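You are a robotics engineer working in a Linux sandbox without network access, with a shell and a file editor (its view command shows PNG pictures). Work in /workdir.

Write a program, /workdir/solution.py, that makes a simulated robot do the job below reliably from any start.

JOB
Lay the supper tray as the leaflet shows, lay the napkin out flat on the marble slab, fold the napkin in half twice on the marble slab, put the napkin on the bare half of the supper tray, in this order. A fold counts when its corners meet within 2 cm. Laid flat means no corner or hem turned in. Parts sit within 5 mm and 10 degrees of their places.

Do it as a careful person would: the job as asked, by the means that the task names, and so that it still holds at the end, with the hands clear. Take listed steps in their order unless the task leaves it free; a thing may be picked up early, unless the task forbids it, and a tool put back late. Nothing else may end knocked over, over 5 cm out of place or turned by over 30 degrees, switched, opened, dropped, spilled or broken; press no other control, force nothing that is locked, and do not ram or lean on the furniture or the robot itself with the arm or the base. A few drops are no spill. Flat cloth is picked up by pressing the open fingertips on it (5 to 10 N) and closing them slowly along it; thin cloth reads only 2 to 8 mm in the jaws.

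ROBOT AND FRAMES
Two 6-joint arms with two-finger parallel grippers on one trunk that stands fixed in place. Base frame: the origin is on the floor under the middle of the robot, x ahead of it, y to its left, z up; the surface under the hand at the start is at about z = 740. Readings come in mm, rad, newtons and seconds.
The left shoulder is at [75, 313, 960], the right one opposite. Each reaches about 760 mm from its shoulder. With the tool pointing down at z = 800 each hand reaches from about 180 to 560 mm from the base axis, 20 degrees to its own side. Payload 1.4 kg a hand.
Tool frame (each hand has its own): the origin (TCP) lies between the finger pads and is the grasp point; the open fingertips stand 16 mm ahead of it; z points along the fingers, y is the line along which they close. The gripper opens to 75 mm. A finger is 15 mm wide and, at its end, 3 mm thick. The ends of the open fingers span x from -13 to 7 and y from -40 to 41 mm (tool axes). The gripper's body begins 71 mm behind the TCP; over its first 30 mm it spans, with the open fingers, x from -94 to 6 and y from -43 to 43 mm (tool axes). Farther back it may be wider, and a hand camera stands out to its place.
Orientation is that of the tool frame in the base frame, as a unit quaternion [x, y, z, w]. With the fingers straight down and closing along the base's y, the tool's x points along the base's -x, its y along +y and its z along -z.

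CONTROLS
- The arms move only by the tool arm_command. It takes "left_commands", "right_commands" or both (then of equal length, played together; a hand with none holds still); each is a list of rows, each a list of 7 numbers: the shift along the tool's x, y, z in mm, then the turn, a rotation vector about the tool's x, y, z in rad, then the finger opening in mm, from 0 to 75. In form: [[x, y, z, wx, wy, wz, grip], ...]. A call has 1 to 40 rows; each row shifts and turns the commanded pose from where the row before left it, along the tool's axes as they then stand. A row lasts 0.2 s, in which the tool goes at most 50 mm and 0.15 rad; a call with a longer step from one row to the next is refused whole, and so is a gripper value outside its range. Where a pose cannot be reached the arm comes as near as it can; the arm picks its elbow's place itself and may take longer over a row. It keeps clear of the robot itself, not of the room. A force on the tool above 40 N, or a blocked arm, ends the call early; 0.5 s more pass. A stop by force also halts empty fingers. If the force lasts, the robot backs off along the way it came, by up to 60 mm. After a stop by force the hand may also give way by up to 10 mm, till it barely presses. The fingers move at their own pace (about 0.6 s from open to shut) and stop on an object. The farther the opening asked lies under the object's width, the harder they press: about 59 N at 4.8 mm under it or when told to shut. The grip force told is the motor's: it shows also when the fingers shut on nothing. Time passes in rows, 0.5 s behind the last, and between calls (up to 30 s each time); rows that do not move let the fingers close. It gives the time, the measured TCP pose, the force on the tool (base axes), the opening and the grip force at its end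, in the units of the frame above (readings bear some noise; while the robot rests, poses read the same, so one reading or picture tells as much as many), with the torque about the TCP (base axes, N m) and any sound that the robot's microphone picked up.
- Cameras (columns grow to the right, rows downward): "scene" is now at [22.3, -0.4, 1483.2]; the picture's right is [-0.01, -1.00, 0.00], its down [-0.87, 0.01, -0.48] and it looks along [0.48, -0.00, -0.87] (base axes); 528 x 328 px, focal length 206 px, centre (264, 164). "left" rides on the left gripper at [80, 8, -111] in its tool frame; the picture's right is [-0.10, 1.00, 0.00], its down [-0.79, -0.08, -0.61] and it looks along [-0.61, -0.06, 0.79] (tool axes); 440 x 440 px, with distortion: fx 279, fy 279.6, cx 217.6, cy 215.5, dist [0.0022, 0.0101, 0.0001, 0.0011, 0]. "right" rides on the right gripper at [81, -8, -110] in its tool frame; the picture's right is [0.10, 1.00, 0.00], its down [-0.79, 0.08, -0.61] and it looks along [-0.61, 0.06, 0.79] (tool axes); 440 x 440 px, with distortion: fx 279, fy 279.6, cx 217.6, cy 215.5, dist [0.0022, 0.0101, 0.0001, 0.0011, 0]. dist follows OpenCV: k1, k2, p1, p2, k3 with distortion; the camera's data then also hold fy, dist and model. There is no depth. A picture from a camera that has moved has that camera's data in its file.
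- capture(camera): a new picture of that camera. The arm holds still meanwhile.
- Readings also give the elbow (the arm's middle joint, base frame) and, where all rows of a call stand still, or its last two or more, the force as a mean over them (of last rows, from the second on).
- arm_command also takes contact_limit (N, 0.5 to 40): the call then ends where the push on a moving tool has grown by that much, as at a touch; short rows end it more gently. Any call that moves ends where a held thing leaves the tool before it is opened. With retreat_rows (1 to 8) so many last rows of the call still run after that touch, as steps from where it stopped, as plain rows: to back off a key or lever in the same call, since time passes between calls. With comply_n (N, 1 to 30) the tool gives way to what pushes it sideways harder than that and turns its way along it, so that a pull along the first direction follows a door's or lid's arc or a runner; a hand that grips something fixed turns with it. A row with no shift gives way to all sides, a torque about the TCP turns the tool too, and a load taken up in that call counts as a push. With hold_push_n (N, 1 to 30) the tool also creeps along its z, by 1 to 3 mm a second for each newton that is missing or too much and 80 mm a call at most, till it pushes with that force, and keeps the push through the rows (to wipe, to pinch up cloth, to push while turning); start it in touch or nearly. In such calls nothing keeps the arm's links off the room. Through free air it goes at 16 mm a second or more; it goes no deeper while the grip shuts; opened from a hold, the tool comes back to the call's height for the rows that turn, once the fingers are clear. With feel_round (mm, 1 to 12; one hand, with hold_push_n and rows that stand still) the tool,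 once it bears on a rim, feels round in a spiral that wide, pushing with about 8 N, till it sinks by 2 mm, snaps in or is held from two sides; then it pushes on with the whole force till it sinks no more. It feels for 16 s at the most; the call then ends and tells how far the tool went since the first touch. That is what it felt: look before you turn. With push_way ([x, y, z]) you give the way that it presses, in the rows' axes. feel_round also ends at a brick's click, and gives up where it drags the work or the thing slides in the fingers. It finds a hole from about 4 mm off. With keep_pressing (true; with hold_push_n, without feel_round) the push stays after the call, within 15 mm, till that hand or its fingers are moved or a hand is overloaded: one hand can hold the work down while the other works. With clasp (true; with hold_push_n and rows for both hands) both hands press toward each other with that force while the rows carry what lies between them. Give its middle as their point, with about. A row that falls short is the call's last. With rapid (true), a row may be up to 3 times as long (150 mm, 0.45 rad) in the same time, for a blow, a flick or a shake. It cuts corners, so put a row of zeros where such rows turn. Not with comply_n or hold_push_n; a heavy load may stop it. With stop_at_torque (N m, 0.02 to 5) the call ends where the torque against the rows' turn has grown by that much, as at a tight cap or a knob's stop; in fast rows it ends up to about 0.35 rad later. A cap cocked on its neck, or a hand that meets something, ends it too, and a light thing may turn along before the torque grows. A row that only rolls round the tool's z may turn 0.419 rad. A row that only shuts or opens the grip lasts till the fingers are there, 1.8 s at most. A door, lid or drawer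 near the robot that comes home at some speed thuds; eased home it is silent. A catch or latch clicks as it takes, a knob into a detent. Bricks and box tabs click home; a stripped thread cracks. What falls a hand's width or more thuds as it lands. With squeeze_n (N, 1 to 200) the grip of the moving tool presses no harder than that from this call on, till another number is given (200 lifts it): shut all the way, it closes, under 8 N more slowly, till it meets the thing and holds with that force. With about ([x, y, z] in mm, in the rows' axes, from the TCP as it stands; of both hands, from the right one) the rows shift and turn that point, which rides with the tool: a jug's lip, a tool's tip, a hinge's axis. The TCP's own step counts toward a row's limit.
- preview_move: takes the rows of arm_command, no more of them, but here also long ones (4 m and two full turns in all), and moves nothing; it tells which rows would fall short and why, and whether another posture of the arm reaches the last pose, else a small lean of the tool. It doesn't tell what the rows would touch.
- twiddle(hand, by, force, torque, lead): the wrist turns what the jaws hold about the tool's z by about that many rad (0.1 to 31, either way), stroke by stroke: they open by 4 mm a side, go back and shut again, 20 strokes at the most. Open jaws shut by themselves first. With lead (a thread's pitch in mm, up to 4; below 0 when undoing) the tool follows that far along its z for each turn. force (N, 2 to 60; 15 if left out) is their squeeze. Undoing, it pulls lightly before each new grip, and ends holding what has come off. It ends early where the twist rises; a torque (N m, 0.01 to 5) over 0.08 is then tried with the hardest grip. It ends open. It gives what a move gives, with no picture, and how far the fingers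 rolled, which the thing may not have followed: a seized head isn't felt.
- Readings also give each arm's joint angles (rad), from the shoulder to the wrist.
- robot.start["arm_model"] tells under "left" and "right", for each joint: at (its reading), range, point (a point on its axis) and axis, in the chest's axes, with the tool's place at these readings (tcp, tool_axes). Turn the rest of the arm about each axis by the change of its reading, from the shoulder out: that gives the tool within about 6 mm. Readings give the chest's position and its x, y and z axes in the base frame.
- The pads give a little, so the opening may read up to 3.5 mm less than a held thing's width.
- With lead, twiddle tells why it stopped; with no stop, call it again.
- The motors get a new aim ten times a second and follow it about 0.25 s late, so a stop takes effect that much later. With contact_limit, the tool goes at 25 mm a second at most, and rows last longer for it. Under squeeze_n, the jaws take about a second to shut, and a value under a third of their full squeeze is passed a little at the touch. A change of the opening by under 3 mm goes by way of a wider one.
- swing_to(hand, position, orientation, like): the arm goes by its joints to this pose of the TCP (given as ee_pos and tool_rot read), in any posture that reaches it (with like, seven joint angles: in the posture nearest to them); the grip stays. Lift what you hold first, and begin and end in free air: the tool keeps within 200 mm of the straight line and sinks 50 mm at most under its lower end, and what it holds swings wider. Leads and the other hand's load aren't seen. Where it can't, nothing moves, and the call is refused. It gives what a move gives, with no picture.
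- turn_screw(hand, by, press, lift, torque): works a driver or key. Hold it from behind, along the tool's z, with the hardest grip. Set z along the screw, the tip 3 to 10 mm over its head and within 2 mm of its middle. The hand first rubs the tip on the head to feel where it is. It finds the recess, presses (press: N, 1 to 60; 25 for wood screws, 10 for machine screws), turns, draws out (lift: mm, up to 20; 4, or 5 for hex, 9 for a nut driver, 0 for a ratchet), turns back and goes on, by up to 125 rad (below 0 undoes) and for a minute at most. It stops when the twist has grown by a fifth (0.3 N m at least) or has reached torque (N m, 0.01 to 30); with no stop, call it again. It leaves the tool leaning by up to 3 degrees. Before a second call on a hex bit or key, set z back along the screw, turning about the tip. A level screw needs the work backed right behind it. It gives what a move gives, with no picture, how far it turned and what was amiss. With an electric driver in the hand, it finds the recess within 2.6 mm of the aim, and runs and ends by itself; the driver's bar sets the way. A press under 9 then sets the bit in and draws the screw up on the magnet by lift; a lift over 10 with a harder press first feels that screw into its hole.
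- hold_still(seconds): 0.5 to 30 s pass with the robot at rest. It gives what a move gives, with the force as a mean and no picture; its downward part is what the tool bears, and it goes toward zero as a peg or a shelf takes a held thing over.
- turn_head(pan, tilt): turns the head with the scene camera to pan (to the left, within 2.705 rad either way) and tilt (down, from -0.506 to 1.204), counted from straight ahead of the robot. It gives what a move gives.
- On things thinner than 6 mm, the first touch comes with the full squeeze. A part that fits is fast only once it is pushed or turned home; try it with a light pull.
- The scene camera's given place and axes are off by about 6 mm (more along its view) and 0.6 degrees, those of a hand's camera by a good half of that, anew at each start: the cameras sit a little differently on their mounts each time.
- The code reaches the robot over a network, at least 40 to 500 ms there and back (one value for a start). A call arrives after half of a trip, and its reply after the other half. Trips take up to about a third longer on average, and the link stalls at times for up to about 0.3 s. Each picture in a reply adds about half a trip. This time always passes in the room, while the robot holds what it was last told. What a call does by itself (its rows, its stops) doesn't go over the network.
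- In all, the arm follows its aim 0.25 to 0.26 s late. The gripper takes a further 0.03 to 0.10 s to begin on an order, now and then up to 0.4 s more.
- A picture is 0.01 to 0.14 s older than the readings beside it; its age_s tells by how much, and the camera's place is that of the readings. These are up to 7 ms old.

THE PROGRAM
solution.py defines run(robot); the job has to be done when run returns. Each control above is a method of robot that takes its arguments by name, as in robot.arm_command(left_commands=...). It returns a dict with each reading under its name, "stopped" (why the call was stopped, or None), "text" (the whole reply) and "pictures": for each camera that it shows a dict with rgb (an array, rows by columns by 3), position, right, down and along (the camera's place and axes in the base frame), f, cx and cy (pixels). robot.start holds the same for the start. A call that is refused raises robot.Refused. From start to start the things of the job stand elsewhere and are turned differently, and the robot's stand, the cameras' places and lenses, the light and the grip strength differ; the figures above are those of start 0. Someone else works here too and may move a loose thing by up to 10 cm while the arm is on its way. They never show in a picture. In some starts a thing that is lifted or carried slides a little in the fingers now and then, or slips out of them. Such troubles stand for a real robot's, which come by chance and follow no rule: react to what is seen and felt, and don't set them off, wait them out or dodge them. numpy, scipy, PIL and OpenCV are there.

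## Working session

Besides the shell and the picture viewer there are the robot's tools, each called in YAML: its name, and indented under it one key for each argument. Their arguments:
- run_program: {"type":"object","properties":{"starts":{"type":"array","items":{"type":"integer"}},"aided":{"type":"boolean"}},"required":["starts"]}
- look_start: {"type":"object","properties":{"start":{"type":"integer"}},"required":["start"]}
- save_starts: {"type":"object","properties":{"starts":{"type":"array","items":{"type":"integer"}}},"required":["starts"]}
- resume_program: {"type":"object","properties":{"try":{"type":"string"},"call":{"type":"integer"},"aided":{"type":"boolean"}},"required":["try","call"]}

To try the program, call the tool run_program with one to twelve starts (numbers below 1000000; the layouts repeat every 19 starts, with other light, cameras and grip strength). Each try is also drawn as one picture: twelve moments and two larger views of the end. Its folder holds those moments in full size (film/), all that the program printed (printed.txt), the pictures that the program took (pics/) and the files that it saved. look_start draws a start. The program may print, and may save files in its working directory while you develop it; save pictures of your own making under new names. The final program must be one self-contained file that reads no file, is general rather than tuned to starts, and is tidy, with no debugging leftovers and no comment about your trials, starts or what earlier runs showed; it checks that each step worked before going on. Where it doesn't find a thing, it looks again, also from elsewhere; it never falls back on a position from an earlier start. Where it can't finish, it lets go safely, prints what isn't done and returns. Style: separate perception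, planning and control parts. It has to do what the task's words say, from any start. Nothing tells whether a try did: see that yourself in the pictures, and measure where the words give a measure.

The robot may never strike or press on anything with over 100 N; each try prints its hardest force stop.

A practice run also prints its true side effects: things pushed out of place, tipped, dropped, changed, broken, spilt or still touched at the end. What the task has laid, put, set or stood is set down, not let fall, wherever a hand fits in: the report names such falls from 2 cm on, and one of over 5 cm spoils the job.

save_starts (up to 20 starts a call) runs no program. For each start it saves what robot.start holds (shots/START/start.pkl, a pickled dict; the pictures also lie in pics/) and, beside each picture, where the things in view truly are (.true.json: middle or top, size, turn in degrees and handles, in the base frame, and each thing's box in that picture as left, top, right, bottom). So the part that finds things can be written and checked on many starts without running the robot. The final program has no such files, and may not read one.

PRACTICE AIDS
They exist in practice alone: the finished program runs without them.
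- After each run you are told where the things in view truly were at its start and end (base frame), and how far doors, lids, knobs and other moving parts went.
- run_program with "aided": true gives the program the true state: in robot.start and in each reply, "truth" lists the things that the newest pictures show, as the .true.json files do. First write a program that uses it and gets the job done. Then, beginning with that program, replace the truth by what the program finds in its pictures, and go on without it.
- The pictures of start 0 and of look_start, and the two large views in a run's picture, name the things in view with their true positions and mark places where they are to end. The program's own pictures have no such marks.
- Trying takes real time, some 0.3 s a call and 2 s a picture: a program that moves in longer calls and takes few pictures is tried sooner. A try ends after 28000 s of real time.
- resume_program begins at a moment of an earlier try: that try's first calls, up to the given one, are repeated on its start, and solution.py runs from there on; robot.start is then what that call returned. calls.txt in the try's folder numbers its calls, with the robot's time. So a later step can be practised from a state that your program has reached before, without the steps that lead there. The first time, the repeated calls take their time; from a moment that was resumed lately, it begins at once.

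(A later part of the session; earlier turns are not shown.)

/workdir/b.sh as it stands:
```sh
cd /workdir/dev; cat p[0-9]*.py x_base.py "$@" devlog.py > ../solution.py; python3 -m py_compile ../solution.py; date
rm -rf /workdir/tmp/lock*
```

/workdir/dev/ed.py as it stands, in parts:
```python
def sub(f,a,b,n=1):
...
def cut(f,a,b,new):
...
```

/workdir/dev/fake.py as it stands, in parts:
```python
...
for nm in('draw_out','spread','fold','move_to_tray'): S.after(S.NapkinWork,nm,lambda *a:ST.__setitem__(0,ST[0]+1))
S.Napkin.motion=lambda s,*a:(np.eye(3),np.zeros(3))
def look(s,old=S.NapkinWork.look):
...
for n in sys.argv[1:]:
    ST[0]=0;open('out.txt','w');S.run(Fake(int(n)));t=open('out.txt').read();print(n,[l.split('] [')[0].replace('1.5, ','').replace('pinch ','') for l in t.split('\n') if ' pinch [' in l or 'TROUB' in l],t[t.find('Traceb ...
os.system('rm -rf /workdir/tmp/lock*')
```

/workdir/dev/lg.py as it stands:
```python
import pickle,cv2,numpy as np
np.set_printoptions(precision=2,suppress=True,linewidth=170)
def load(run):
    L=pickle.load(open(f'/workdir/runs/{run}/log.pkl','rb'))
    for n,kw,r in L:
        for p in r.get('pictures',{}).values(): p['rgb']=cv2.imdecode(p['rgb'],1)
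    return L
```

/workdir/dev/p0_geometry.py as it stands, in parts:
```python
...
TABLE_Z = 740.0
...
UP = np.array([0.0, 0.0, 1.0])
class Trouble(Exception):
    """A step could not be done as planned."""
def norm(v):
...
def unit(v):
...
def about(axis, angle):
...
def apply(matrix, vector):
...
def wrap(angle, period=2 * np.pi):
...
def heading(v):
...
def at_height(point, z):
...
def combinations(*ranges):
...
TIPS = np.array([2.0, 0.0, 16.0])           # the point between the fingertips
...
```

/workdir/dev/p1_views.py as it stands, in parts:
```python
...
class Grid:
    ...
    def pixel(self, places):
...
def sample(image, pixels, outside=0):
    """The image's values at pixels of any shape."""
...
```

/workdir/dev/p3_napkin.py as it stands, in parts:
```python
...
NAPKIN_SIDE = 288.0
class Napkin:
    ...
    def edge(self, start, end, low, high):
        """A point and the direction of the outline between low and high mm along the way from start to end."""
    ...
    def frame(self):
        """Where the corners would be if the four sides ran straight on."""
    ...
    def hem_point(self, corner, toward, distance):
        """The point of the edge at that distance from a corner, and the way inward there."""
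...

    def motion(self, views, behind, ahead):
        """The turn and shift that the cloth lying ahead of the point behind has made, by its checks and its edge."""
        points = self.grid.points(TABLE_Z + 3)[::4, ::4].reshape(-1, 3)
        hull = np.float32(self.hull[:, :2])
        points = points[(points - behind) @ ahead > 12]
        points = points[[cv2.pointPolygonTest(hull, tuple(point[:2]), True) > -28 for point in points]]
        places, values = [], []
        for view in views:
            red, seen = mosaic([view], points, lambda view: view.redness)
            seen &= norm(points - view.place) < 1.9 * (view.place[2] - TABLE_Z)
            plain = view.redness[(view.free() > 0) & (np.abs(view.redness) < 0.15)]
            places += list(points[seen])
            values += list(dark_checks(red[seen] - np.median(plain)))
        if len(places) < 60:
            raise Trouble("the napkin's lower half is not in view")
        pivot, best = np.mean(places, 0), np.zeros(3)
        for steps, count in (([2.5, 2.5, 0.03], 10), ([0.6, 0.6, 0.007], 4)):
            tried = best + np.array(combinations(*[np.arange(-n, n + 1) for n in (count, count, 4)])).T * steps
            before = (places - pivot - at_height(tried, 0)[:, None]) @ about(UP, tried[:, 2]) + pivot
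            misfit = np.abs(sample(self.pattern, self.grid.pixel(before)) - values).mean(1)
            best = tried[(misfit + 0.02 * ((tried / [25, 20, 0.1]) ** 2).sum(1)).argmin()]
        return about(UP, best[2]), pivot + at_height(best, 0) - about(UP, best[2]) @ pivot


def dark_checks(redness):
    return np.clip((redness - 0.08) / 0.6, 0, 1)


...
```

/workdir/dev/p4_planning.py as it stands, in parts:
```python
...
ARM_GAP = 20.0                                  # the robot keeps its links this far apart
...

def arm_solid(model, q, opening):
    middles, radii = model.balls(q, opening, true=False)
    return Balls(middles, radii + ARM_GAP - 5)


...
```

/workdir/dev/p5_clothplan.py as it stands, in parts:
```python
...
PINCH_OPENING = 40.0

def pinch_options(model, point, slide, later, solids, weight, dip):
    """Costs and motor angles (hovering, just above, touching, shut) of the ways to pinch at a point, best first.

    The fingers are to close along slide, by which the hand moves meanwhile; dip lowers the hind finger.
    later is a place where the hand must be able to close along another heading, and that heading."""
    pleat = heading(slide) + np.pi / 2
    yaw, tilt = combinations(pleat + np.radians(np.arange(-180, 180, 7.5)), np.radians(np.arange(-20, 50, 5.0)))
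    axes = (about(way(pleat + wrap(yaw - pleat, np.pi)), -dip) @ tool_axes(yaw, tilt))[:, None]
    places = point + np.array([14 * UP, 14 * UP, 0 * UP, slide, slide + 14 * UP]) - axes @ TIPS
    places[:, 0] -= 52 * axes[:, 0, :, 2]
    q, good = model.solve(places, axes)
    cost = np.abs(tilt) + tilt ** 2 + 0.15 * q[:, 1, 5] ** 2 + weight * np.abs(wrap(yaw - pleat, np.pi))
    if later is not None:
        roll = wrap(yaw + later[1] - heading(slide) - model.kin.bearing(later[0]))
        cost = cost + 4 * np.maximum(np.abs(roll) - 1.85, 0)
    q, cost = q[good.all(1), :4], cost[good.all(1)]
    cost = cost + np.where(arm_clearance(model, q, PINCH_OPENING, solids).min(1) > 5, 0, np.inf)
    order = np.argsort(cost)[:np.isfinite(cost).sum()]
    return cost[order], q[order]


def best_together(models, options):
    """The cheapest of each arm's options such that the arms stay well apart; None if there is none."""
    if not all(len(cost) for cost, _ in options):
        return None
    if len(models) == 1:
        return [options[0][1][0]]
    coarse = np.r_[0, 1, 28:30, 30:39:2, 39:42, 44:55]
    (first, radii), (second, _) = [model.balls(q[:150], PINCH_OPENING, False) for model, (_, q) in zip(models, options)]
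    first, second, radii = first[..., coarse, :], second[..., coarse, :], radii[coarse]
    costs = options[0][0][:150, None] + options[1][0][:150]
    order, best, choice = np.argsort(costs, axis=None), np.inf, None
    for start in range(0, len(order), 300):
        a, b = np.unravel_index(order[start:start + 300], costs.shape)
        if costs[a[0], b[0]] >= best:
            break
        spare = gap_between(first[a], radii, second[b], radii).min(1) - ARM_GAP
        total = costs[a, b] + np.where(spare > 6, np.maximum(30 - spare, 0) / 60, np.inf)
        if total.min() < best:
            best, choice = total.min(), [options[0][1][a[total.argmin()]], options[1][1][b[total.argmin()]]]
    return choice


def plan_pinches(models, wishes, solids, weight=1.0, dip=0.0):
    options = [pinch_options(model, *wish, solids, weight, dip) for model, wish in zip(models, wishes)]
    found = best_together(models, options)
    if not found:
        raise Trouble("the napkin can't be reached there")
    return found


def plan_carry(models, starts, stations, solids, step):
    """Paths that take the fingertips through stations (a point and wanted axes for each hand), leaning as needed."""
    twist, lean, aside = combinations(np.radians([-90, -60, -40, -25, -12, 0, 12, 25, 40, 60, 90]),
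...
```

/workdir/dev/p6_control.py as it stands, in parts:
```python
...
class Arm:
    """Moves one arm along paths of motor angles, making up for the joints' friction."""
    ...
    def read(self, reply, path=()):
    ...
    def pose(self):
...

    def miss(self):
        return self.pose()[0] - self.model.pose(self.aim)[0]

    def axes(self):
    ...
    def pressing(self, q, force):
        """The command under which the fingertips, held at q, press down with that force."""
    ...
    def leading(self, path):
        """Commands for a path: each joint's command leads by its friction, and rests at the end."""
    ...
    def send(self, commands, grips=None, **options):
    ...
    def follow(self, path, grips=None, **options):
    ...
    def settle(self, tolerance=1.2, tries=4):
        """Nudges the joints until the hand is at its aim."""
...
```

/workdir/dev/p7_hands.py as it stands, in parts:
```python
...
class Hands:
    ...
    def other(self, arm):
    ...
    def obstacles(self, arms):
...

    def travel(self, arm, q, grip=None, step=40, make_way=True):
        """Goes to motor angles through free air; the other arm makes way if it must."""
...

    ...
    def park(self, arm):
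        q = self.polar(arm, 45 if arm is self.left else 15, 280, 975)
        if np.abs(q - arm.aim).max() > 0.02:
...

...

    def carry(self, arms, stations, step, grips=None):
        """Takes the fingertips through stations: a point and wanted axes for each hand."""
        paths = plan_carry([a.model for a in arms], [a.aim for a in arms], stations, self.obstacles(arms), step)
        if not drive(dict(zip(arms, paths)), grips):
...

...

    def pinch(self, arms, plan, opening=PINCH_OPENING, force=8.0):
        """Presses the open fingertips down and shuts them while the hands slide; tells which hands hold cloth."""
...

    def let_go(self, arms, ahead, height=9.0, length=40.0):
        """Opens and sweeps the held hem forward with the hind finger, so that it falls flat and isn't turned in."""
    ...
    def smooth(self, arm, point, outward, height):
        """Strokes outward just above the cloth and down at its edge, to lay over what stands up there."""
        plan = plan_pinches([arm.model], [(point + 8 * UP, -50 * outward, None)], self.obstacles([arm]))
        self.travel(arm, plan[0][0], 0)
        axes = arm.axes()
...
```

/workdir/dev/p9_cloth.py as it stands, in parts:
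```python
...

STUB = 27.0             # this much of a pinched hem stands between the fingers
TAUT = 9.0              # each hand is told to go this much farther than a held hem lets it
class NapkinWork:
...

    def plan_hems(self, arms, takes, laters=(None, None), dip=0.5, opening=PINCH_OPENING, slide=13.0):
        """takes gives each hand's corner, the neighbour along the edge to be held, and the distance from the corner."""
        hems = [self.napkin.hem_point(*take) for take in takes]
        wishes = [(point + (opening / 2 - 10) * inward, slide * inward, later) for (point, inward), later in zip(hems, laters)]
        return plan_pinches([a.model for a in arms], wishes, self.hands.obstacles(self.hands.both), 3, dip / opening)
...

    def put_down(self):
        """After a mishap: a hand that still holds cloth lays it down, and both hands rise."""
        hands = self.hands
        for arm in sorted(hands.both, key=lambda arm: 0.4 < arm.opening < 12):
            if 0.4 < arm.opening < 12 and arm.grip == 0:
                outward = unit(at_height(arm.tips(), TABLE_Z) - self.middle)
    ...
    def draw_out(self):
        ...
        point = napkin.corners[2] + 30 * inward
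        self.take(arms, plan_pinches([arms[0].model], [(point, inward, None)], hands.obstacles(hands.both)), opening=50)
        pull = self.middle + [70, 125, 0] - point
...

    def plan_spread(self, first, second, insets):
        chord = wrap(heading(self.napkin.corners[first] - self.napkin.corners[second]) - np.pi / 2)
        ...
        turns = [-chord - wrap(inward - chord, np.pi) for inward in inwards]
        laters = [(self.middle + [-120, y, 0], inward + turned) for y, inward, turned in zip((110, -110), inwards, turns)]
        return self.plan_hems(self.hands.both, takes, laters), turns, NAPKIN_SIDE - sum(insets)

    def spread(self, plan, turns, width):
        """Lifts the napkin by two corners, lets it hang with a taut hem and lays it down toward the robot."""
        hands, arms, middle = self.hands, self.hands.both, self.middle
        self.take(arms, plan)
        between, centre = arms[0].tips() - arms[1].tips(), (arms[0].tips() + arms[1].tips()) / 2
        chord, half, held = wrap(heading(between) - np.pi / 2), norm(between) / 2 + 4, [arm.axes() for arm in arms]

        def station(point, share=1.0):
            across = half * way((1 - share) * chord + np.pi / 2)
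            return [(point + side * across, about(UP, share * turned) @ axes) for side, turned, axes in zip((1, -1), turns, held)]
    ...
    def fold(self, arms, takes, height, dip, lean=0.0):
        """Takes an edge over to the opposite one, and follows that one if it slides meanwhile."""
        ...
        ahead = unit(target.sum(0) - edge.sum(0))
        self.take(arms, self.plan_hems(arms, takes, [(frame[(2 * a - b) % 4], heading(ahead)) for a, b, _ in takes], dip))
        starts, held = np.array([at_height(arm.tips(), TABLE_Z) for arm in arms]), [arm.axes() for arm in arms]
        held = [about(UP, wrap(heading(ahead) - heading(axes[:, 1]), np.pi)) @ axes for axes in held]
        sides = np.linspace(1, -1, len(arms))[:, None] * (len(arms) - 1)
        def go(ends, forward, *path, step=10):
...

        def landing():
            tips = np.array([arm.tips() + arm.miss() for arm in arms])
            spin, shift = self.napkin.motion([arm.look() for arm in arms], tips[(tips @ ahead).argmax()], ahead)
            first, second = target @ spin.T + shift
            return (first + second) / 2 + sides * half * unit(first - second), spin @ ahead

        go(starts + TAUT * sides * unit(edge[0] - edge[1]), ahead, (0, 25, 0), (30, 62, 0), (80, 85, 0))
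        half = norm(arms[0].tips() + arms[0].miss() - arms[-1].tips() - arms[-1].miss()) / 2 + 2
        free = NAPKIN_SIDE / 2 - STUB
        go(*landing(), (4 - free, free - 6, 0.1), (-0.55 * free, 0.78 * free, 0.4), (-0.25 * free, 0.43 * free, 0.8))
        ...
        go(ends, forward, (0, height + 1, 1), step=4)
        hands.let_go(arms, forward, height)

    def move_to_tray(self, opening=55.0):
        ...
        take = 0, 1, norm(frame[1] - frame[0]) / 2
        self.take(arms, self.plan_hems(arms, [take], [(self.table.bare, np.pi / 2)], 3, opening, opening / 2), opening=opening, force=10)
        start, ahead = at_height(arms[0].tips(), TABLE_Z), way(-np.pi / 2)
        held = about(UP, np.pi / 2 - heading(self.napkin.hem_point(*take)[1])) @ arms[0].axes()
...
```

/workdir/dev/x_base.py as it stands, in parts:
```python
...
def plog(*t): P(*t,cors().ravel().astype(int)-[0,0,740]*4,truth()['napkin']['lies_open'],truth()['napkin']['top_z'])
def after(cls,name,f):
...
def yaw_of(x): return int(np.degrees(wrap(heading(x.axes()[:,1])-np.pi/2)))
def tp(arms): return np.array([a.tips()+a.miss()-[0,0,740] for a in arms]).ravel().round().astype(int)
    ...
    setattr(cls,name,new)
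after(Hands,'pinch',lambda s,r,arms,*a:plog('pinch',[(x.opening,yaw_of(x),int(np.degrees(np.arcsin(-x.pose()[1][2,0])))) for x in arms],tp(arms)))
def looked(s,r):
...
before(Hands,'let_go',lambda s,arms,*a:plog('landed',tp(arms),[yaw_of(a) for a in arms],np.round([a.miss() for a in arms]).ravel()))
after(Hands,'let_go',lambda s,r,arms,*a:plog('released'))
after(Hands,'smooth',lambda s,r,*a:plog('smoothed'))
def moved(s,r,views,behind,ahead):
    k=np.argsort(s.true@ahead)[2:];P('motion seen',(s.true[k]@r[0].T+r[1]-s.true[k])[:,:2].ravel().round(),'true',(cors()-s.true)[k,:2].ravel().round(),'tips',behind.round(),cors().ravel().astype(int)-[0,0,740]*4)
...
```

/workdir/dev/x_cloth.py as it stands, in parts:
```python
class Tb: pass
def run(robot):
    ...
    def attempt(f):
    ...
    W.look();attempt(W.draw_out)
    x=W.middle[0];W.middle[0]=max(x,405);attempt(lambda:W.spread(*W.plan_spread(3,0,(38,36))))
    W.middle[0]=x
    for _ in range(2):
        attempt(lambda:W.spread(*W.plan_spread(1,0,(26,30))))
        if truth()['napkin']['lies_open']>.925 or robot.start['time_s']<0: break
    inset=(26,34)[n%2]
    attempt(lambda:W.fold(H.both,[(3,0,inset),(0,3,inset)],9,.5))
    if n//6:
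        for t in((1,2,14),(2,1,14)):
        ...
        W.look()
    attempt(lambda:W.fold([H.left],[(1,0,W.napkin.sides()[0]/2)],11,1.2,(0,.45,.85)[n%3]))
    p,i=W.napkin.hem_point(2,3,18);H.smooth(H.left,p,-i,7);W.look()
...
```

```bash
cd /workdir && cat > dev/lays.py <<'E'
import sys,re,glob
for run in sys.argv[1:]:
  for d in sorted(glob.glob(f'/workdir/runs/{run}_*')):
    try: L=open(d+'/out.txt').read().split('\n')
    except: continue
    for i,l in enumerate(L):
        if ' pinch [' in l and l.count('(')==2 and i+3<len(L):
            blk=[]
            for m in L[i+1:]:
                blk.append(m)
                if 'LOOK' in m: break
            t=' '.join(blk)
            if 'motion' in t or 'apex' in t or 'TROUB' in t or 'LOOK' not in t: continue
            if float(blk[-1].split()[-2])<.62: continue
            la=[m for m in blk if 'landed' in m]
            f=lambda s:re.sub(r' +',' ',s)
            br=lambda s:re.findall(r'\[[^\]]*\]',s)
            print(d[14:].replace('_start',':'),l.split()[-2],f(br(l)[0]).replace(', ',','),f(' '.join(br(la[0])[:2])) if la else '','->',f(br(blk[-1])[0]),blk[-1].split()[-2])
E
python3 dev/lays.py 024 026 | awk '$2>0.6'; echo;  python3 dev/lays.py 025 | awk '$2>0.6'; echo; python3 dev/lays.py 026 | awk '$2<0.6'
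```

```text
024:10 0.85 [(1.9,5,4),(1.6,-47,-4)] [260 326 9 -9 90 272 69 14 14 45] [506 337 13 261 333 19 277 68 38 503 62 13] -> [285 284 274 284] 0.94
024:13 0.89 [(1.9,2,14),(2.1,-40,0)] [262 324 8 -11 89 271 66 9 12 52] [504 327 5 262 334 10 266 59 16 487 42 15] -> [270 290 284 267] 0.91
024:13 0.84 [(1.6,-117,40),(2.4,2,-14)] [269 314 9 -6 -16 274 77 13 8 89] [445 302 1 381 77 8 272 67 46 281 308 28] -> [217 253 220 270] 0.64
024:14 0.88 [(1.7,-4,8),(1.7,-31,-4)] [258 372 9 -13 82 274 116 12 12 67] [503 392 5 279 357 3 281 121 38 521 110 14] -> [289 293 275 289] 0.96
024:14 0.87 [(1.7,4,9),(2.0,62,9)] [261 374 9 -11 90 270 110 4 5 150] [496 378 1 501 93 1 282 98 3 265 369 20] -> [249 284 249 295] 0.84
024:17 0.84 [(2.3,-17,19),(1.5,-27,-15)] [270 271 11 -4 82 269 20 13 7 60] [526 286 11 274 283 14 251 3 16 535 21 16] -> [293 281 279 286] 0.96
024:2 0.89 [(1.9,2,9),(1.7,-32,-4)] [261 420 8 -14 89 271 166 18 12 52] [515 436 1 266 425 8 271 147 31 526 160 15] -> [292 285 274 289] 0.97
024:21 0.86 [(2.2,0,-1),(1.6,-37,-9)] [262 417 11 -14 90 271 167 18 9 53] [518 436 1 267 416 11 280 139 45 530 167 14] -> [290 290 280 286] 0.97
024:3 0.89 [(2.0,0,4),(1.6,-47,-4)] [264 417 10 -12 90 270 172 16 12 45] [507 431 9 266 423 10 276 156 31 526 158 12] -> [285 288 277 290] 0.96
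024:7 0.77 [(1.8,5,14),(2.0,45,9)] [260 376 8 -9 90 271 109 8 5 135] [511 391 7 275 376 4 286 93 15 499 109 17] -> [287 282 273 284] 0.94
024:7 0.88 [(2.0,7,9),(1.9,59,14)] [260 377 8 -8 90 269 107 5 3 135] [508 378 1 467 133 1 281 93 11 261 369 27] -> [246 282 257 285] 0.85
024:8 0.78 [(1.5,-14,14),(1.7,-17,-4)] [270 223 11 -10 75 269 -30 9 14 75] [516 266 16 291 225 25 269 -47 22 531 -5 20] -> [288 284 285 265] 0.94
026:10 0.71 [(1.9,41,-5),(1.6,6,0)] [260 283 12 263 92 15] [112, 89] -> [289 261 284 262] 0.86
026:10 0.83 [(1.9,-14,0),(1.9,58,20)] [259 304 11 268 71 14] [90, 120] -> [236 286 271 277] 0.85
026:13 0.77 [(1.8,-19,14),(1.8,-10,0)] [263 300 9 265 73 12] [67, 74] -> [293 284 284 289] 0.95
026:14 0.84 [(2.0,2,4),(2.0,45,19)] [259 352 11 265 125 14] [90, 135] -> [292 288 279 290] 0.94
026:17 0.78 [(1.9,-7,15),(1.5,31,15)] [266 256 12 265 23 15] [75, 112] -> [298 283 278 288] 0.95
026:19 0.76 [(1.8,3,9),(1.4,54,20)] [264 257 12 267 31 16] [89, 142] -> [264 283 258 285] 0.88
026:19 0.79 [(1.6,-27,9),(1.6,-36,-9)] [268 235 13 265 45 11] [59, 52] -> [286 262 286 263] 0.88
026:2 0.71 [(2.2,28,0),(1.9,43,10)] [259 390 13 267 181 14] [97, 127] -> [263 286 251 286] 0.86
026:2 0.85 [(1.7,-2,0),(1.8,65,20)] [261 404 12 264 165 13] [89, 150] -> [252 289 265 284] 0.89
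026:20 0.85 [(2.0,-17,20),(2.0,28,20)] [265 253 10 266 20 14] [74, 112] -> [292 283 280 283] 0.94
026:23 0.67 [(2.2,-3,5),(1.7,65,15)] [254 352 12 262 125 10] [90, 150] -> [284 284 287 283] 0.96
026:3 0.77 [(1.6,16,0),(1.6,53,20)] [261 389 11 266 183 13] [90, 134] -> [287 300 275 257] 0.91
026:3 0.85 [(2.0,0,8),(2.4,71,15)] [264 402 10 264 170 11] [90, 134] -> [254 286 297 283] 0.88
026:7 0.75 [(2.3,37,0),(1.8,-17,-4)] [259 343 11 264 128 13] [105, 74] -> [292 283 272 290] 0.92
026:7 0.88 [(2.0,42,-5),(1.6,10,-4)] [260 350 12 264 124 11] [120, 89] -> [293 282 285 288] 0.96
026:8 0.7 [(8.4,-2,9),(1.9,36,10)] [260 210 13 264 -37 13] [82, 105] -> [297 275 196 303] 0.83
026:8 0.79 [(2.1,-136,15),(2.1,29,-9)] [262 206 13 265 -29 12] [-67, 104] -> [286 282 277 288] 0.96
026:9 0.89 [(1.9,2,9),(1.9,46,24)] [297 354 10 303 118 13] [90, 135] -> [254 283 272 287] 0.88

025:14 0.82 [(2.0,7,4),(1.7,49,14)] [252 354 8 263 110 7] [90, 135] -> [294 292 275 289] 0.95
025:2 0.88 [(2.3,21,4),(1.6,-22,-4)] [256 397 8 267 168 18] [104, 67] -> [296 289 282 290] 0.97
025:26 0.81 [(2.0,4,9),(2.0,40,19)] [254 353 10 261 115 5] [90, 127] -> [257 287 266 287] 0.89
025:29 0.64 [(2.2,0,3),(1.7,30,9)] [258 307 9 262 60 9] [90, 90] -> [308 286 199 301] 0.86
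025:3 0.85 [(2.0,7,8),(2.0,47,14)] [256 402 9 265 166 6] [90, 134] -> [284 292 273 286] 0.93

026:10 0.4 [(9.0,93,-19),(1.9,118,15)] [279 280 13 286 98 16] [90, 90] -> [247 233 287 244] 0.76
026:13 0.37 [(2.1,90,-19),(1.9,124,15)] [278 267 13 283 107 11] [89, 90] -> [282 246 279 247] 0.83
026:14 0.43 [(2.0,70,-19),(2.0,107,19)] [278 330 15 283 143 14] [90, 90] -> [288 268 273 294] 0.93
026:17 0.4 [(2.3,98,-19),(1.5,124,20)] [276 234 15 282 44 20] [90, 90] -> [289 228 276 270] 0.83
026:19 0.41 [(1.8,85,-19),(2.0,103,24)] [280 232 13 285 48 19] [89, 89] -> [278 235 270 257] 0.84
026:2 0.39 [(2.0,87,-14),(2.2,110,35)] [277 370 12 284 198 17] [89, 82] -> [244 260 299 248] 0.77
026:20 0.44 [(1.7,97,-19),(1.7,123,10)] [298 235 34 286 51 14] [89, 89] -> [288 280 275 274] 0.94
026:23 0.43 [(2.0,36,-10),(1.7,19,14)] [258 317 14 263 160 19] [97, 89] -> [267 216 285 214] 0.7
026:3 0.39 [(2.0,97,-19),(1.6,104,34)] [279 386 13 281 187 16] [90, 67] -> [254 244 286 297] 0.83
026:7 0.38 [(2.1,78,-20),(1.9,104,34)] [278 319 14 282 152 16] [90, 90] -> [278 240 287 258] 0.84
026:8 0.37 [(1.9,80,-19),(1.9,105,20)] [281 191 14 285 -11 16] [82, 90] -> [276 175 279 279] 0.76
026:9 0.39 [(1.9,95,-14),(1.6,100,35)] [295 343 12 301 130 18] [90, 60] -> [279 282 276 286] 0.92
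```

```bash
cd /workdir && for r in 8:130 20:126 23:178; do grep variant runs/026_start${r%:*}/out.txt; awk -v n=${r#*:} '$1+0>=n' runs/026_start${r%:*}/out.txt | grep -v "wear" | sed 's/  */ /g' | cut -c1-190; echo; done; python3 - <<'E'
import sys;sys.path.insert(0,'dev');from lg import *
for r in (8,10,19,20,23):
    c=[l for l in pickle.load(open(f'runs/026_start{r}/log.pkl','rb')) if not l[0].startswith('note')]
    for i,l in enumerate(c):
        if 'text' in l[2]: print(r,i,l[2]['stopped'],[x for x in l[2]['text'].split('\n') if 'reach' in x][:1])
E
python3 dev/pv.py 026_start8 9 220 137-155 196-207; cp tmp/a.png tmp/b.png; python3 dev/pv.py 026_start20 9 220 133-151 171-183; cp tmp/a.png tmp/c.png;python3 dev/pv.py 026_start23 9 220 184-203 234-248;  python3 -c "
import cv2,numpy as np
cv2.imwrite('tmp/a.png',np.vstack([cv2.imread(f'tmp/{x}.png')[:220] for x in 'bca']))"
```

```text
37 variant 11
130 LOOK 0.95 [286 282 277 288] [8 7 7 4 2 3 3 4] [490 267 1 524 -19 1 237 -48 12 220 232 2] 0.96 755.0
139 pinch [(2.1, -77, 0), (1.9, 100, 25)] [236 205 13 256 -5 13] [476 267 1 514 -20 1 263 -37 30 232 229 19] 0.87 772.0
142 motion seen [-14. 2. -9. 2.] true [-14. -1. -10. -1.] tips [316. 220. 827.] [476 266 1 514 -20 1 342 -33 103 314 245 94]
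145 motion seen [-11. 2. -5. 2.] true [-14. -1. -9. -1.] tips [476. 16. 793.] [476 266 1 515 -20 1 481 -15 69 445 263 61]
152 motion seen [-4. -1. -4. -1.] true [-12. -2. -8. -1.] tips [501. 17. 755.] [478 265 1 516 -20 1 505 -15 30 468 263 22]
153 landed [487 235 14 509 16 13] [-83, 96] [ 2. -3. 4. -1. 4. 3.] [481 264 1 524 -22 1 514 -16 29 484 261 21] 0.45 774.0
164 released [482 264 1 525 -21 1 555 -16 1 504 262 13] 0.53 755.0
169 LOOK 0.53 [154 278 159 296] [ 7 4 10 9 2 2 2 3] [482 264 1 525 -21 1 555 -16 1 504 262 13] 0.53 755.0
177 smoothed [482 264 1 525 -21 1 556 -19 1 504 262 13] 0.54 755.0
185 smoothed [482 264 1 525 -21 1 556 -19 1 504 262 13] 0.54 755.0
189 LOOK 0.54 [157 279 158 296] [6 4 9 9 2 2 2 3] [482 264 1 525 -21 1 556 -19 1 504 262 13] 0.54 755.0
195 pinch [(2.1, 7, 9)] [471 -5 10] [484 250 1 502 -12 6 503 -28 5 508 247 14] 0.48 777.0
197 motion seen [3. 2. 3. 2.] true [ 3. -19. 3. -19.] tips [458. 75. 825.] [485 245 1 489 67 81 496 50 89 507 243 13]
199 motion seen [ 0. -15. 0. -15.] true [ 9. -18. 3. -18.] tips [434. 233. 793.] [485 246 1 465 227 55 476 218 72 513 244 15]
203 motion seen [ 9. -13. 9. -12.] true [ 10. -16. 2. -18.] tips [431. 233. 758.] [484 246 1 462 226 27 496 264 48 514 246 14]
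204 landed [438 245 16] [8] [ 0. -1. 4.] [484 245 0 470 237 25 506 276 41 522 248 7] 0.24 786.0
209 released [484 246 1 465 266 36 505 324 12 523 248 5] 0.31 776.0
213 LOOK 0.3 [170 183 126 162] [ 7 7 2 18 3 3 4 8] [484 246 1 465 266 36 505 324 12 523 248 5] 0.31 776.0
220 smoothed [484 246 1 465 266 36 505 324 12 523 248 5] 0.31 776.0
224 LOOK 0.3 [169 182 126 160] [ 7 7 2 18 3 3 5 8] [484 246 1 465 266 36 505 324 12 523 248 5] 0.31 776.0
230 pinch [(5.0, 4, 0)] [452 183 11] [486 251 1 475 290 28 512 323 18 526 253 3] 0.25 783.0
232 landed [ 288 -237 26] [13] [ 2. -3. 5.] [ 332 -185 9 317 -114 28 356 -93 25 364 -178 9] 0.27 806.0

37 variant 5
126 LOOK 0.97 [292 283 280 283] [ 2 14 5 1 2 5 1 2] [518 278 9 235 290 11 230 0 10 502 13 19] 0.94 759.0
134 pinch [(1.7, -92, 0), (1.7, 88, 25)] [259 248 11 250 35 13] [514 278 8 252 279 38 240 22 24 494 13 19] 0.89 778.0
137 motion seen [-9. 5. -1. 4.] true [-10. 0. -1. 0.] tips [341. 253. 826.] [517 278 7 344 284 113 332 15 104 492 13 19]
140 motion seen [-9. 4. 5. 2.] true [-13. 1. 6. -2.] tips [487. 253. 792.] [524 276 6 480 283 78 479 17 65 489 14 19]
147 motion seen [0. 0. 0. 0.] true [ -4. -10. 6. -1.] tips [513. 250. 755.] [524 277 8 506 280 42 496 17 31 498 3 12]
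148 landed [518 249 12 514 28 9] [-91, 90] [ 3. -0. 2. -2. 5. -1.] [525 278 8 510 279 39 503 15 21 510 -2 11] 0.45 779.0
159 released [526 277 1 548 284 2 541 -3 10 507 -2 11] 0.53 758.0
164 LOOK 0.51 [162 283 140 287] [5 1 1 9 2 2 2 4] [526 277 1 548 284 2 541 -3 10 507 -2 11] 0.53 758.0
170 pinch [(2.3, 1, 4)] [460 22 8] [524 270 1 546 278 2 510 1 9 495 27 14] 0.48 775.0
172 motion seen [-1. -7. -1. -7.] true [-2. -7. -2. -6.] tips [462. 102. 820.] [524 270 1 546 278 2 504 81 105 496 104 88]
174 motion seen [-1. -5. -1. -5.] true [-2. -6. -2. -5.] tips [465. 249. 788.] [524 271 1 546 279 2 510 249 85 502 254 55]
176 motion seen [ 0. -5. 0. -5.] true [-2. -5. -3. -2.] tips [466. 269. 755.] [524 272 1 545 282 3 507 279 52 502 274 20]
177 landed [468 278 14] [-1] [2. 1. 2.] [524 278 1 546 288 3 510 289 52 504 283 20] 0.25 792.0
184 released [524 278 1 546 288 1 545 322 1 506 305 2] 0.3 758.0
188 LOOK 0.28 [151 161 146 159] [5 3 6 2 4 3 6 2] [524 278 1 546 288 1 545 322 1 506 305 2] 0.3 758.0
194 smoothed [524 278 1 546 288 1 546 321 1 507 305 2] 0.3 758.0
198 LOOK 0.28 [150 161 148 158] [4 3 5 0 4 3 6 2] [524 278 1 546 288 1 546 321 1 507 305 2] 0.3 758.0
202 pinch [(6.6, 3, 0)] [471 195 9] [518 300 1 538 312 1 534 345 1 499 319 3] 0.27 770.0
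204 landed [ 338 -183 21] [3] [2. 1. 1.] [392 -69 9 413 -58 9 409 -30 28 376 -61 11] 0.27 774.0

37 variant 7
178 LOOK 0.96 [277 289 289 279] [ 1 8 14 4 3 5 2 6] [498 383 1 501 95 1 211 92 11 214 371 10] 0.95 756.0
185 pinch [(2.2, 90, -5), (2.2, -34, -20)] [240 343 14 237 131 10] [463 397 1 493 110 1 228 120 2 240 368 29] 0.83 771.0
188 motion seen [-11. 18. -31. 18.] true [ -9. 15. -32. 14.] tips [316. 354. 827.] [466 397 1 492 110 1 308 127 87 314 377 101]
191 motion seen [-14. -4. -19. -4.] true [-14. 17. -23. 16.] tips [450. 154. 797.] [475 399 1 487 112 1 436 149 49 438 396 65]
198 motion seen [ -9. -0. -13. -0.] true [ 0. 8. -21. 9.] tips [476. 353. 755.] [477 392 1 501 103 1 458 128 13 474 374 29]
199 landed [488 356 12 488 141 22] [91, -57] [-1. -1. 2. 3. 10. 12.] [476 393 1 510 107 1 474 132 15 485 379 25] 0.42 770.0
208 released [474 392 1 530 109 1 497 111 4 498 378 26] 0.46 766.0
213 LOOK 0.44 [118 287 137 299] [ 5 6 12 2 3 5 11 4] [474 392 1 530 109 1 497 111 4 498 378 26] 0.46 766.0
220 smoothed [474 392 1 530 109 1 505 109 12 499 378 26] 0.47 766.0
224 smoothed [474 392 1 530 109 1 505 109 12 498 378 26] 0.47 766.0
228 LOOK 0.45 [124 298 132 297] [ 4 4 19 1 2 6 13 3] [474 392 1 530 109 1 505 109 12 498 378 26] 0.47 766.0
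234 pinch [(2.2, 9, 4)] [467 119 11] [472 384 1 504 102 2 500 127 35 497 371 26] 0.42 775.0
236 motion seen [ -1. -10. -1. -11.] true [-2. -7. -2. -8.] tips [459. 198. 823.] [472 384 1 478 172 80 483 219 100 496 371 25]
238 motion seen [ 0. -10. -0. -11.] true [-10. -5. -2. -7.] tips [433. 352. 790.] [472 385 1 447 330 62 456 380 58 488 373 24]
242 motion seen [ 1. -9. 1. -9.] true [-9. -2. -2. -7.] tips [433. 371. 753.] [472 385 1 441 358 33 461 406 18 489 376 19]
243 landed [434 384 13] [6] [2. 3. 1.] [472 387 0 441 373 32 463 418 15 478 377 7] 0.23 777.0
250 released [472 386 0 480 413 30 458 417 1 478 377 7] 0.26 770.0
254 LOOK 0.24 [120 157 148 155] [ 1 7 4 26 3 12 11 18] [472 386 0 480 413 30 458 417 1 478 377 7] 0.26 770.0
260 smoothed [472 386 0 488 417 13 457 418 1 478 377 6] 0.25 762.0
264 LOOK 0.24 [124 157 137 157] [ 2 8 7 27 3 9 12 18] [472 386 0 488 417 13 457 418 1 478 377 6] 0.25 762.0
270 pinch [(10.1, 2, 0)] [443 295 13] [475 402 0 490 430 16 458 434 1 480 392 6] 0.24 774.0
272 landed [289 -97 22] [0] [3. 2. 2.] [340 14 9 354 36 26 325 55 9 343 6 11] 0.25 780.0
279 released [340 12 9 354 26 20 322 48 9 342 4 11] 0.26 769.0
283 LOOK 0.22 [119 157 131 138] [1 1 7 4 4 6 4 5] [340 12 9 354 26 20 322 48 9 342 4 11] 0.26 769.0

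8 239 None ['left hand out of reach, approached as far as the arm can: row 2 (row 2: the arm would meet the other arm; short by 16.0 mm and 0.035 rad)']
10 187 stopped in row 5 (left hand): the held thing left the tool; the commanded pose is now the measured one []
10 240 None ['left hand out of reach, approached as far as the arm can: row 2 (row 2: the arm would meet the other arm; short by 8.0 mm and 0.07 rad)']
19 217 None ['left hand out of reach, approached as far as the arm can: row 2 (row 2: the arm would meet the other arm; short by 6.0 mm and 0.017 rad)']
20 45 stopped in row 16 (left hand): the held thing left the tool; the commanded pose is now the measured one []
20 91 stopped in row 4 (left hand): the held thing left the tool; the commanded pose is now the measured one []
20 210 None ['left hand out of reach, approached as far as the arm can: row 2 (row 2: the arm would meet the other arm; short by 10.0 mm and 0.07 rad)']
23 62 stopped in row 12 (left hand): the force on the tool passed its limit at 40 N (the readings are from after the stop); the commanded pose is now the measured one []
23 86 stopped in row 11 (left hand): the force on the tool passed its limit at 40 N (the readings are from after the stop); the commanded pose is now the measured one []
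```

View /workdir/tmp/a.png

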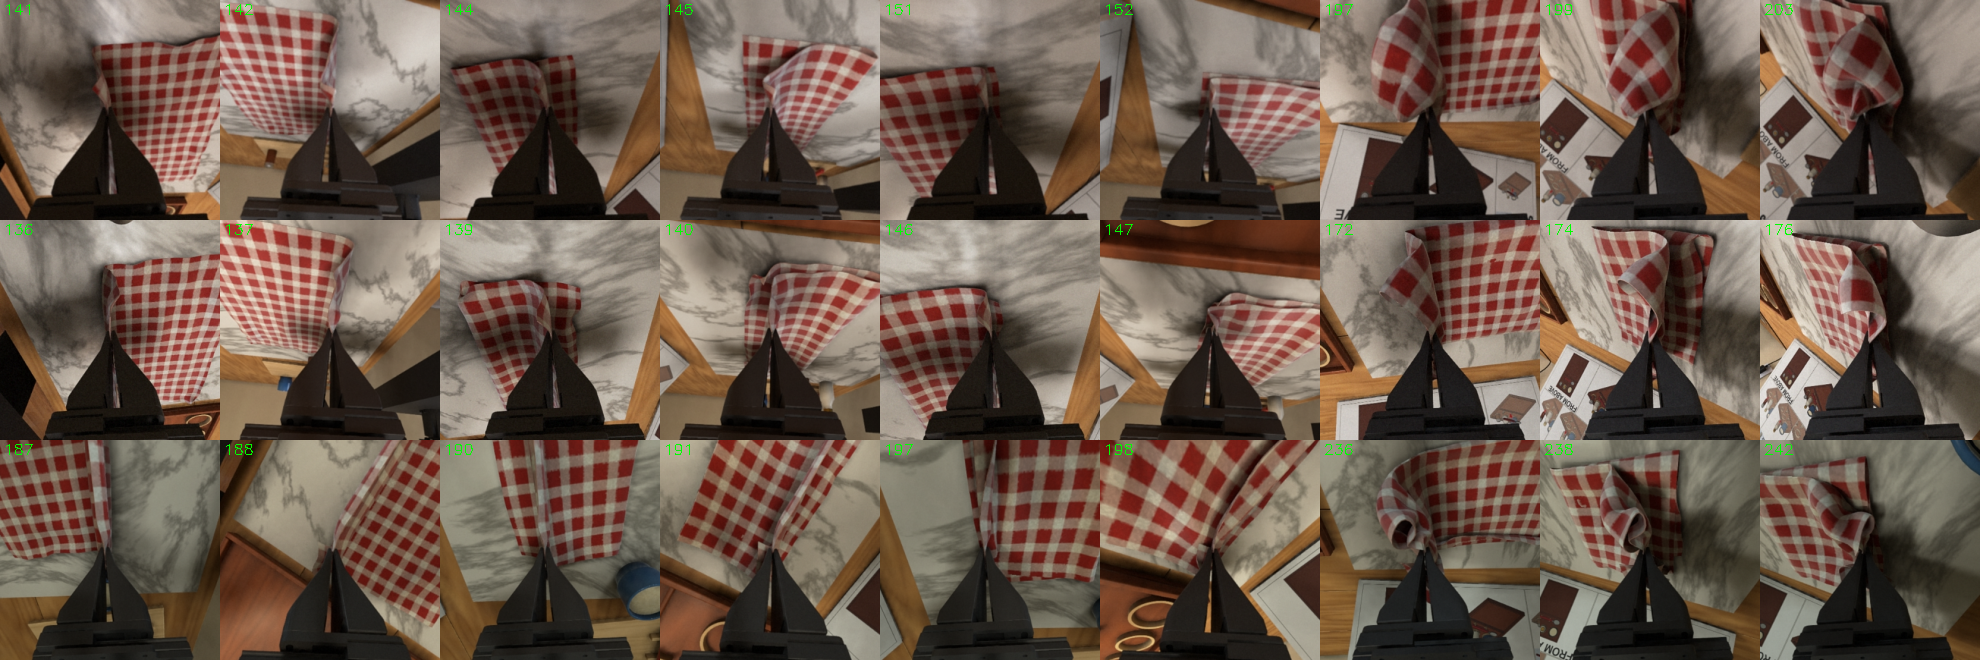

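```bash
cd /workdir
python3 - <<'E'
import sys;sys.path.insert(0,'dev');from ed import *
f='p3_napkin.py'
sub(f,"def motion(self, views, behind, ahead):","def motion(self, views, behind, ahead, spin, shift):")
sub(f,'''"""The turn and shift that the cloth lying ahead of the point behind has made, by its checks and its edge."""''','''"""Renews the turn and shift that the cloth ahead of the point behind has made, by its checks and its edge."""''')
cut(f,"        if len(places) < 60:","\n\ndef dark_checks",'''        if len(places) < 60:
            return spin, shift
        some = np.linspace(0, len(places) - 1, 700).astype(int)
        places, values = (np.array(places)[some] - shift) @ spin, np.array(values)[some]
        pivot, best = places.mean(0), np.zeros(3)
        for steps, count in (([2.5, 2.5, 0.03], 10), ([0.6, 0.6, 0.007], 4)):
            tried = best + np.array(combinations(*[np.arange(-n, n + 1) for n in (count, count, 4)])).T * steps
            before = (places - pivot - at_height(tried, 0)[:, None]) @ about(UP, tried[:, 2]) + pivot
            misfit = np.abs(sample(self.pattern, self.grid.pixel(before)) - values).mean(1)
            best = tried[(misfit + 0.02 * ((tried / [25, 20, 0.1]) ** 2).sum(1)).argmin()]
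        more = about(UP, best[2])
        return spin @ more, shift + spin @ (pivot + at_height(best, 0) - more @ pivot)
''')
f='p9_cloth.py'
sub(f,"STUB = 27.0 ","STUB = 30.0 ")
cut(f,"        def landing():","        go(starts + TAUT",'''        def landing():
            nonlocal spin, shift
            tips = np.array([arm.tips() + arm.miss() for arm in arms])
            spin, shift = self.napkin.motion([arm.look() for arm in arms], tips[(tips @ ahead).argmax()], ahead, spin, shift)
            first, second = (target - STUB * ahead) @ spin.T + shift
            return (first + second) / 2 + sides * half * unit(first - second), spin @ ahead

        spin, shift = np.eye(3), np.zeros(3)
''')
sub(f,"hands.let_go(arms, forward, height)","hands.let_go(arms, forward, height, 46)")
sub(f,"opening=PINCH_OPENING, slide=13.0):","opening=PINCH_OPENING, slide=13.0, skews=(0, 0)):")
sub(f,"        wishes = [(point + (opening / 2 - 10) * inward, slide * inward, later) for (point, inward), later in zip(hems, laters)]",
"""        wishes = [(point + (opening / 2 - 10) * inward, slide * about(UP, skew) @ inward, later)
                  for (point, inward), later, skew in zip(hems, laters, skews)]""")
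sub(f,"def plan_spread(self, first, second, insets):","def plan_spread(self, first, second, insets, skew):")
cut(f,"        laters = [(self.middle + [-120","    def spread(",'''        skews = np.array([1, -1]) * (skew if (first - second) % 4 == 1 else -skew)
        laters = [(self.middle + [-120, y, 0], angle) for y, angle in zip((110, -110), skews + inwards + turns)]
        return self.plan_hems(self.hands.both, takes, laters, skews=skews), turns, NAPKIN_SIDE - sum(insets)

''')
sub('p7_hands.py',"45 if arm is self.left else 15, 280","45 if arm is self.left else -20, 280")
f='x_base.py'
sub(f,"def moved(s,r,views,behind,ahead):","def moved(s,r,views,behind,ahead,*a):")
sub(f,"after(Hands,'let_go',lambda s,r,arms,*a:plog('released'))","before(Hands,'glide',lambda s,arms,o,*a:plog('swept',tp(arms)) if o[0][2]==25 else 0)")
f='x_cloth.py'
sub(f,"(38,36))","(38,36),0)");sub(f,"(26,30))","((16,18),(26,30))[n%2],(.35,.65)[n//6])")
sub(f,"(26,34)[n%2]","(22,32)[n//2%2]")
cut(f,"    if n//6:","    attempt(lambda:W.fold([H.left]","")
sub('fake.py',"lambda s,*a:(np","lambda s,*a:(np")
E
sh b.sh x_cloth.py; (OMP_NUM_THREADS=1 python3 dev/fake.py 2 8 9 2>&1 | cut -c1-420); rm -rf tmp/lock*
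```

```text
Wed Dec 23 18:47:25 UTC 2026
real time 12 cpu 12
2 ['48 [(-38, 0)', '63 [(88, -9), (98, 35)', '95 [(20, 15), (47, 15)', '125 [(89, 0), (90, 10)', '163 [(0, 0)', '201 [(0, 0)'] 

real time 13 cpu 25
8 ['48 [(-38, 0)', '63 [(80, -9), (120, 10)', '95 [(-24, 25), (-50, 14)', '123 [(-90, 5), (90, 10)', '159 [(0, 15)', '197 [(0, 0)'] 

real time 14 cpu 39
9 ['48 [(-38, 0)', '63 [(88, -4), (113, 35)', '95 [(-2, 20), (47, 20)', '125 [(90, 0), (90, 10)', '161 [(0, 20)', '199 [(0, 0)'] 
```

```bash
cd /workdir && python3 - <<'E'
import sys;sys.path.insert(0,'dev');from ed import *
f='p5_clothplan.py'
cut(f,"def pinch_options(","    The fingers are to",'''def plan_pinch(model, point, slide, solids, later=None, weight=1.0, dip=0.0):
    """Motor angles (hovering, just above, touching, shut) to pinch at a point.

''')
cut(f,"    order = np.argsort(cost)[:np.isfinite(cost).sum()]\n    return","def best_together",'''    if not np.isfinite(cost).any():
        raise Trouble("the napkin can't be reached there")
    return q[cost.argmin()]


''')
cut(f,"def plan_pinches(","def plan_carry(","")
f='p7_hands.py'
sub(f,"def travel(self, arm, q, grip=None, step=40, make_way=True):","def travel(self, arm, q, grip=None, step=40, make_way=True):")
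sub(f,"def carry(self, arms, stations, step, grips=None):","def carry(self, arms, stations, step, grips=None, avoid=()):")
sub(f,"stations, self.obstacles(arms), step)","stations, [*self.obstacles(arms), *avoid], step)")
cut(f,"    def pinch(","    def let_go(",'''    def pinch(self, arm, plan, opening=PINCH_OPENING, force=8.0):
        """Presses the open fingertips down and shuts them while the hand slides."""
        (hover, above, touch, shut), other = plan, self.other(arm)
        if other.holds():
            coming = [arm_solid(arm.model, q, opening, 12) for q in plan]
            self.carry([other], [[(other.tips() + 4 * UP, other.axes())]], 12, avoid=coming)
        self.travel(arm, hover, opening, make_way=not other.holds())
        if not arm.follow(np.linspace(hover, above, 4)[1:]):
            raise Trouble("a hand was stopped")
        arm.settle(1.5, 2)
        down = arm.leading(np.linspace(above, touch, 4)[1:])[:-2]
        along = [arm.pressing(q, force) for q in np.linspace(touch, shut, 11)]
        arm.send(down + [(down[-1] + along[0]) / 2] + along[:1] * 2 + along + along[-1:] * 3 + [shut],
                 np.r_[[opening] * 6, np.linspace(opening, 0, 11)])
        self.shift([arm], 12 * UP, 6)
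        if not arm.holds():
            raise Trouble("the fingers closed on nothing")

''')
sub(f,"""plan_pinches([arm.model], [(point + 8 * UP, -50 * outward, None)], self.obstacles([arm]))
        self.travel(arm, plan[0][0], 0)""","""plan_pinch(arm.model, point + 8 * UP, -50 * outward, self.obstacles([arm]))
        self.travel(arm, plan[0], 0)""")
f='p4_planning.py'
sub(f,"def arm_solid(model, q, opening):","def arm_solid(model, q, opening, spare=0.0):");sub(f,"radii + ARM_GAP - 5)","radii + ARM_GAP - 5 + spare)")
sub('p6_control.py',"    def miss(self):",'''    def holds(self):
        return self.grip == 0 and self.opening > 0.4

    def miss(self):''')
f='p9_cloth.py'
cut(f,"    def plan_hems(","    def put_down(",'''    def plan_hem(self, arm, take, later, skew=0.0, dip=0.5, opening=PINCH_OPENING, slide=13.0):
        """take gives a corner, its neighbour along the edge to be held, and the distance from the corner."""
        point, inward = self.napkin.hem_point(*take)
        return plan_pinch(arm.model, point + (opening / 2 - 10) * inward, slide * about(UP, skew) @ inward,
                          self.hands.obstacles(self.hands.both), later, 3, dip / opening)

    def take(self, arms, plans):
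        """The right hand pinches first. Gives where the fingertips closed, and the hands' axes there."""
        for arm, plan in reversed(list(zip(arms, plans))):
            self.hands.pinch(arm, plan)
        places, held = zip(*[arm.model.pose(plan[-1]) for arm, plan in zip(arms, plans)])
        return at_height(places + apply(np.array(held), TIPS), TABLE_Z), held

''')
sub(f,"self.take(arms, plan_pinches([arms[0].model], [(point, inward, None)], hands.obstacles(hands.both)), opening=50)","hands.pinch(arms[0], plan_pinch(arms[0].model, point, inward, hands.obstacles(hands.both)), 50)")
cut(f,"        laters = [(self.middle + [-120","    def spread(",'''        plans = [self.plan_hem(arm, take, (self.middle + [-120, y, 0], angle), skew)
                 for arm, take, y, angle, skew in zip(self.hands.both, takes, (110, -110), skews + inwards + turns, skews)]
        return plans, turns, NAPKIN_SIDE - sum(insets)

''')
cut(f,"        self.take(arms, plan)\n","\n        def station",'''        starts, held = self.take(arms, plan)
        between, centre = starts[0] - starts[1], starts.mean(0)
        chord, half = wrap(heading(between) - np.pi / 2), norm(between) / 2 + 4
''')
cut(f,"        self.take(arms, self.plan_hems(arms, takes","        held = [about",'''        starts, held = self.take(arms, [self.plan_hem(arm, (a, b, inset), (frame[(2 * a - b) % 4], heading(ahead)), dip=dip)
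                                        for arm, (a, b, inset) in zip(arms, takes)])
''')
cut(f,"        self.take(arms, self.plan_hems(arms, [take]","        start, ahead =","        hands.pinch(arms[0], self.plan_hem(arms[0], take, (self.table.bare, np.pi / 2), 0, 3, opening, opening / 2), opening, 10)\n")
sub(f,"0.4 < arm.opening < 12 and arm.grip == 0","arm.holds()");sub(f,"key=lambda arm: 0.4 < arm.opening < 12","key=Arm.holds")
sub('x_base.py',"lambda s,r,arms,*a:plog('pinch',[(x.opening,yaw_of(x),int(np.degrees(np.arcsin(-x.pose()[1][2,0])))) for x in arms],tp(arms))","lambda s,r,x,*a:plog('pinch',x.side[0],(x.opening,yaw_of(x),int(np.degrees(np.arcsin(-x.pose()[1][2,0])))),tp([x]))")
sub('x_cloth.py',"max(x,405)","max(x,412)");sub('x_cloth.py',"(.35,.65)","(.15,.5)")
sub('fake.py',"[l.split('] [')[0].replace('1.5, ','').replace('pinch ','') for l in t.split('\\n') if ' pinch [' in l","[l.split(') [')[0].replace('1.5, ','').replace('pinch ','') for l in t.split('\\n') if ' pinch ' in l")
E
sh b.sh x_cloth.py; (OMP_NUM_THREADS=1 python3 dev/fake.py 2 8 9 10 2>&1 | cut -c1-420); rm -rf tmp/lock*
```

```text
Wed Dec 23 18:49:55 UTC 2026
real time 13 cpu 13
2 ['48 l (-38, 0', "54 TROUBLE the napkin can't be carried to [249. 206. 953.][0]", "66 TROUBLE the napkin can't be carried to [316. 230. 953.][0]", "78 TROUBLE the napkin can't be carried to [316. 230. 953.][0]", "90 TROUBLE the napkin can't be carried to [290. 230. 953.][0]", "102 TROUBLE the napkin can't be carried to [290. 230. 953.][0]", "114 TROUBLE the napkin can't be carried to [290. 230. 953.][0]", '132 l (4

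real time 18 cpu 32
8 ['48 l (-38, 0', "54 TROUBLE the napkin can't be carried to [295.  88. 957.][0]", '73 r (120, 0', "73 TROUBLE the napkin can't be carried to [383.  33. 756.][0]", '104 r (31, 0', "104 TROUBLE the napkin can't be carried to [394.  26. 756.][0]", '135 r (31, 0', "135 TROUBLE the napkin can't be carried to [368.  26. 756.][0]", '166 r (121, 0', "166 TROUBLE the napkin can't be carried to [365.  21. 756.][0]", '197 r (

real time 14 cpu 46
9 ['48 l (-38, 0', "54 TROUBLE the napkin can't be carried to [318. 177. 952.][0]", "66 TROUBLE the napkin can't be carried to [318. 177. 952.][0]", "78 TROUBLE the napkin can't be carried to [318. 177. 952.][0]", "90 TROUBLE the napkin can't be carried to [318. 177. 952.][0]", "102 TROUBLE the napkin can't be carried to [318. 177. 952.][0]", "114 TROUBLE the napkin can't be carried to [318. 177. 952.][0]", '132 l (4

real time 16 cpu 61
10 ['48 l (-38, 0', "54 TROUBLE the napkin can't be carried to [304. 190. 957.][0]", "66 TROUBLE the napkin can't be carried to [330. 190. 957.][0]", "78 TROUBLE the napkin can't be carried to [330. 190. 957.][0]", "90 TROUBLE the napkin can't be carried to [304. 190. 957.][0]", "102 TROUBLE the napkin can't be carried to [304. 190. 957.][0]", "114 TROUBLE the napkin can't be carried to [304. 190. 957.][0]", '132 l (
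```

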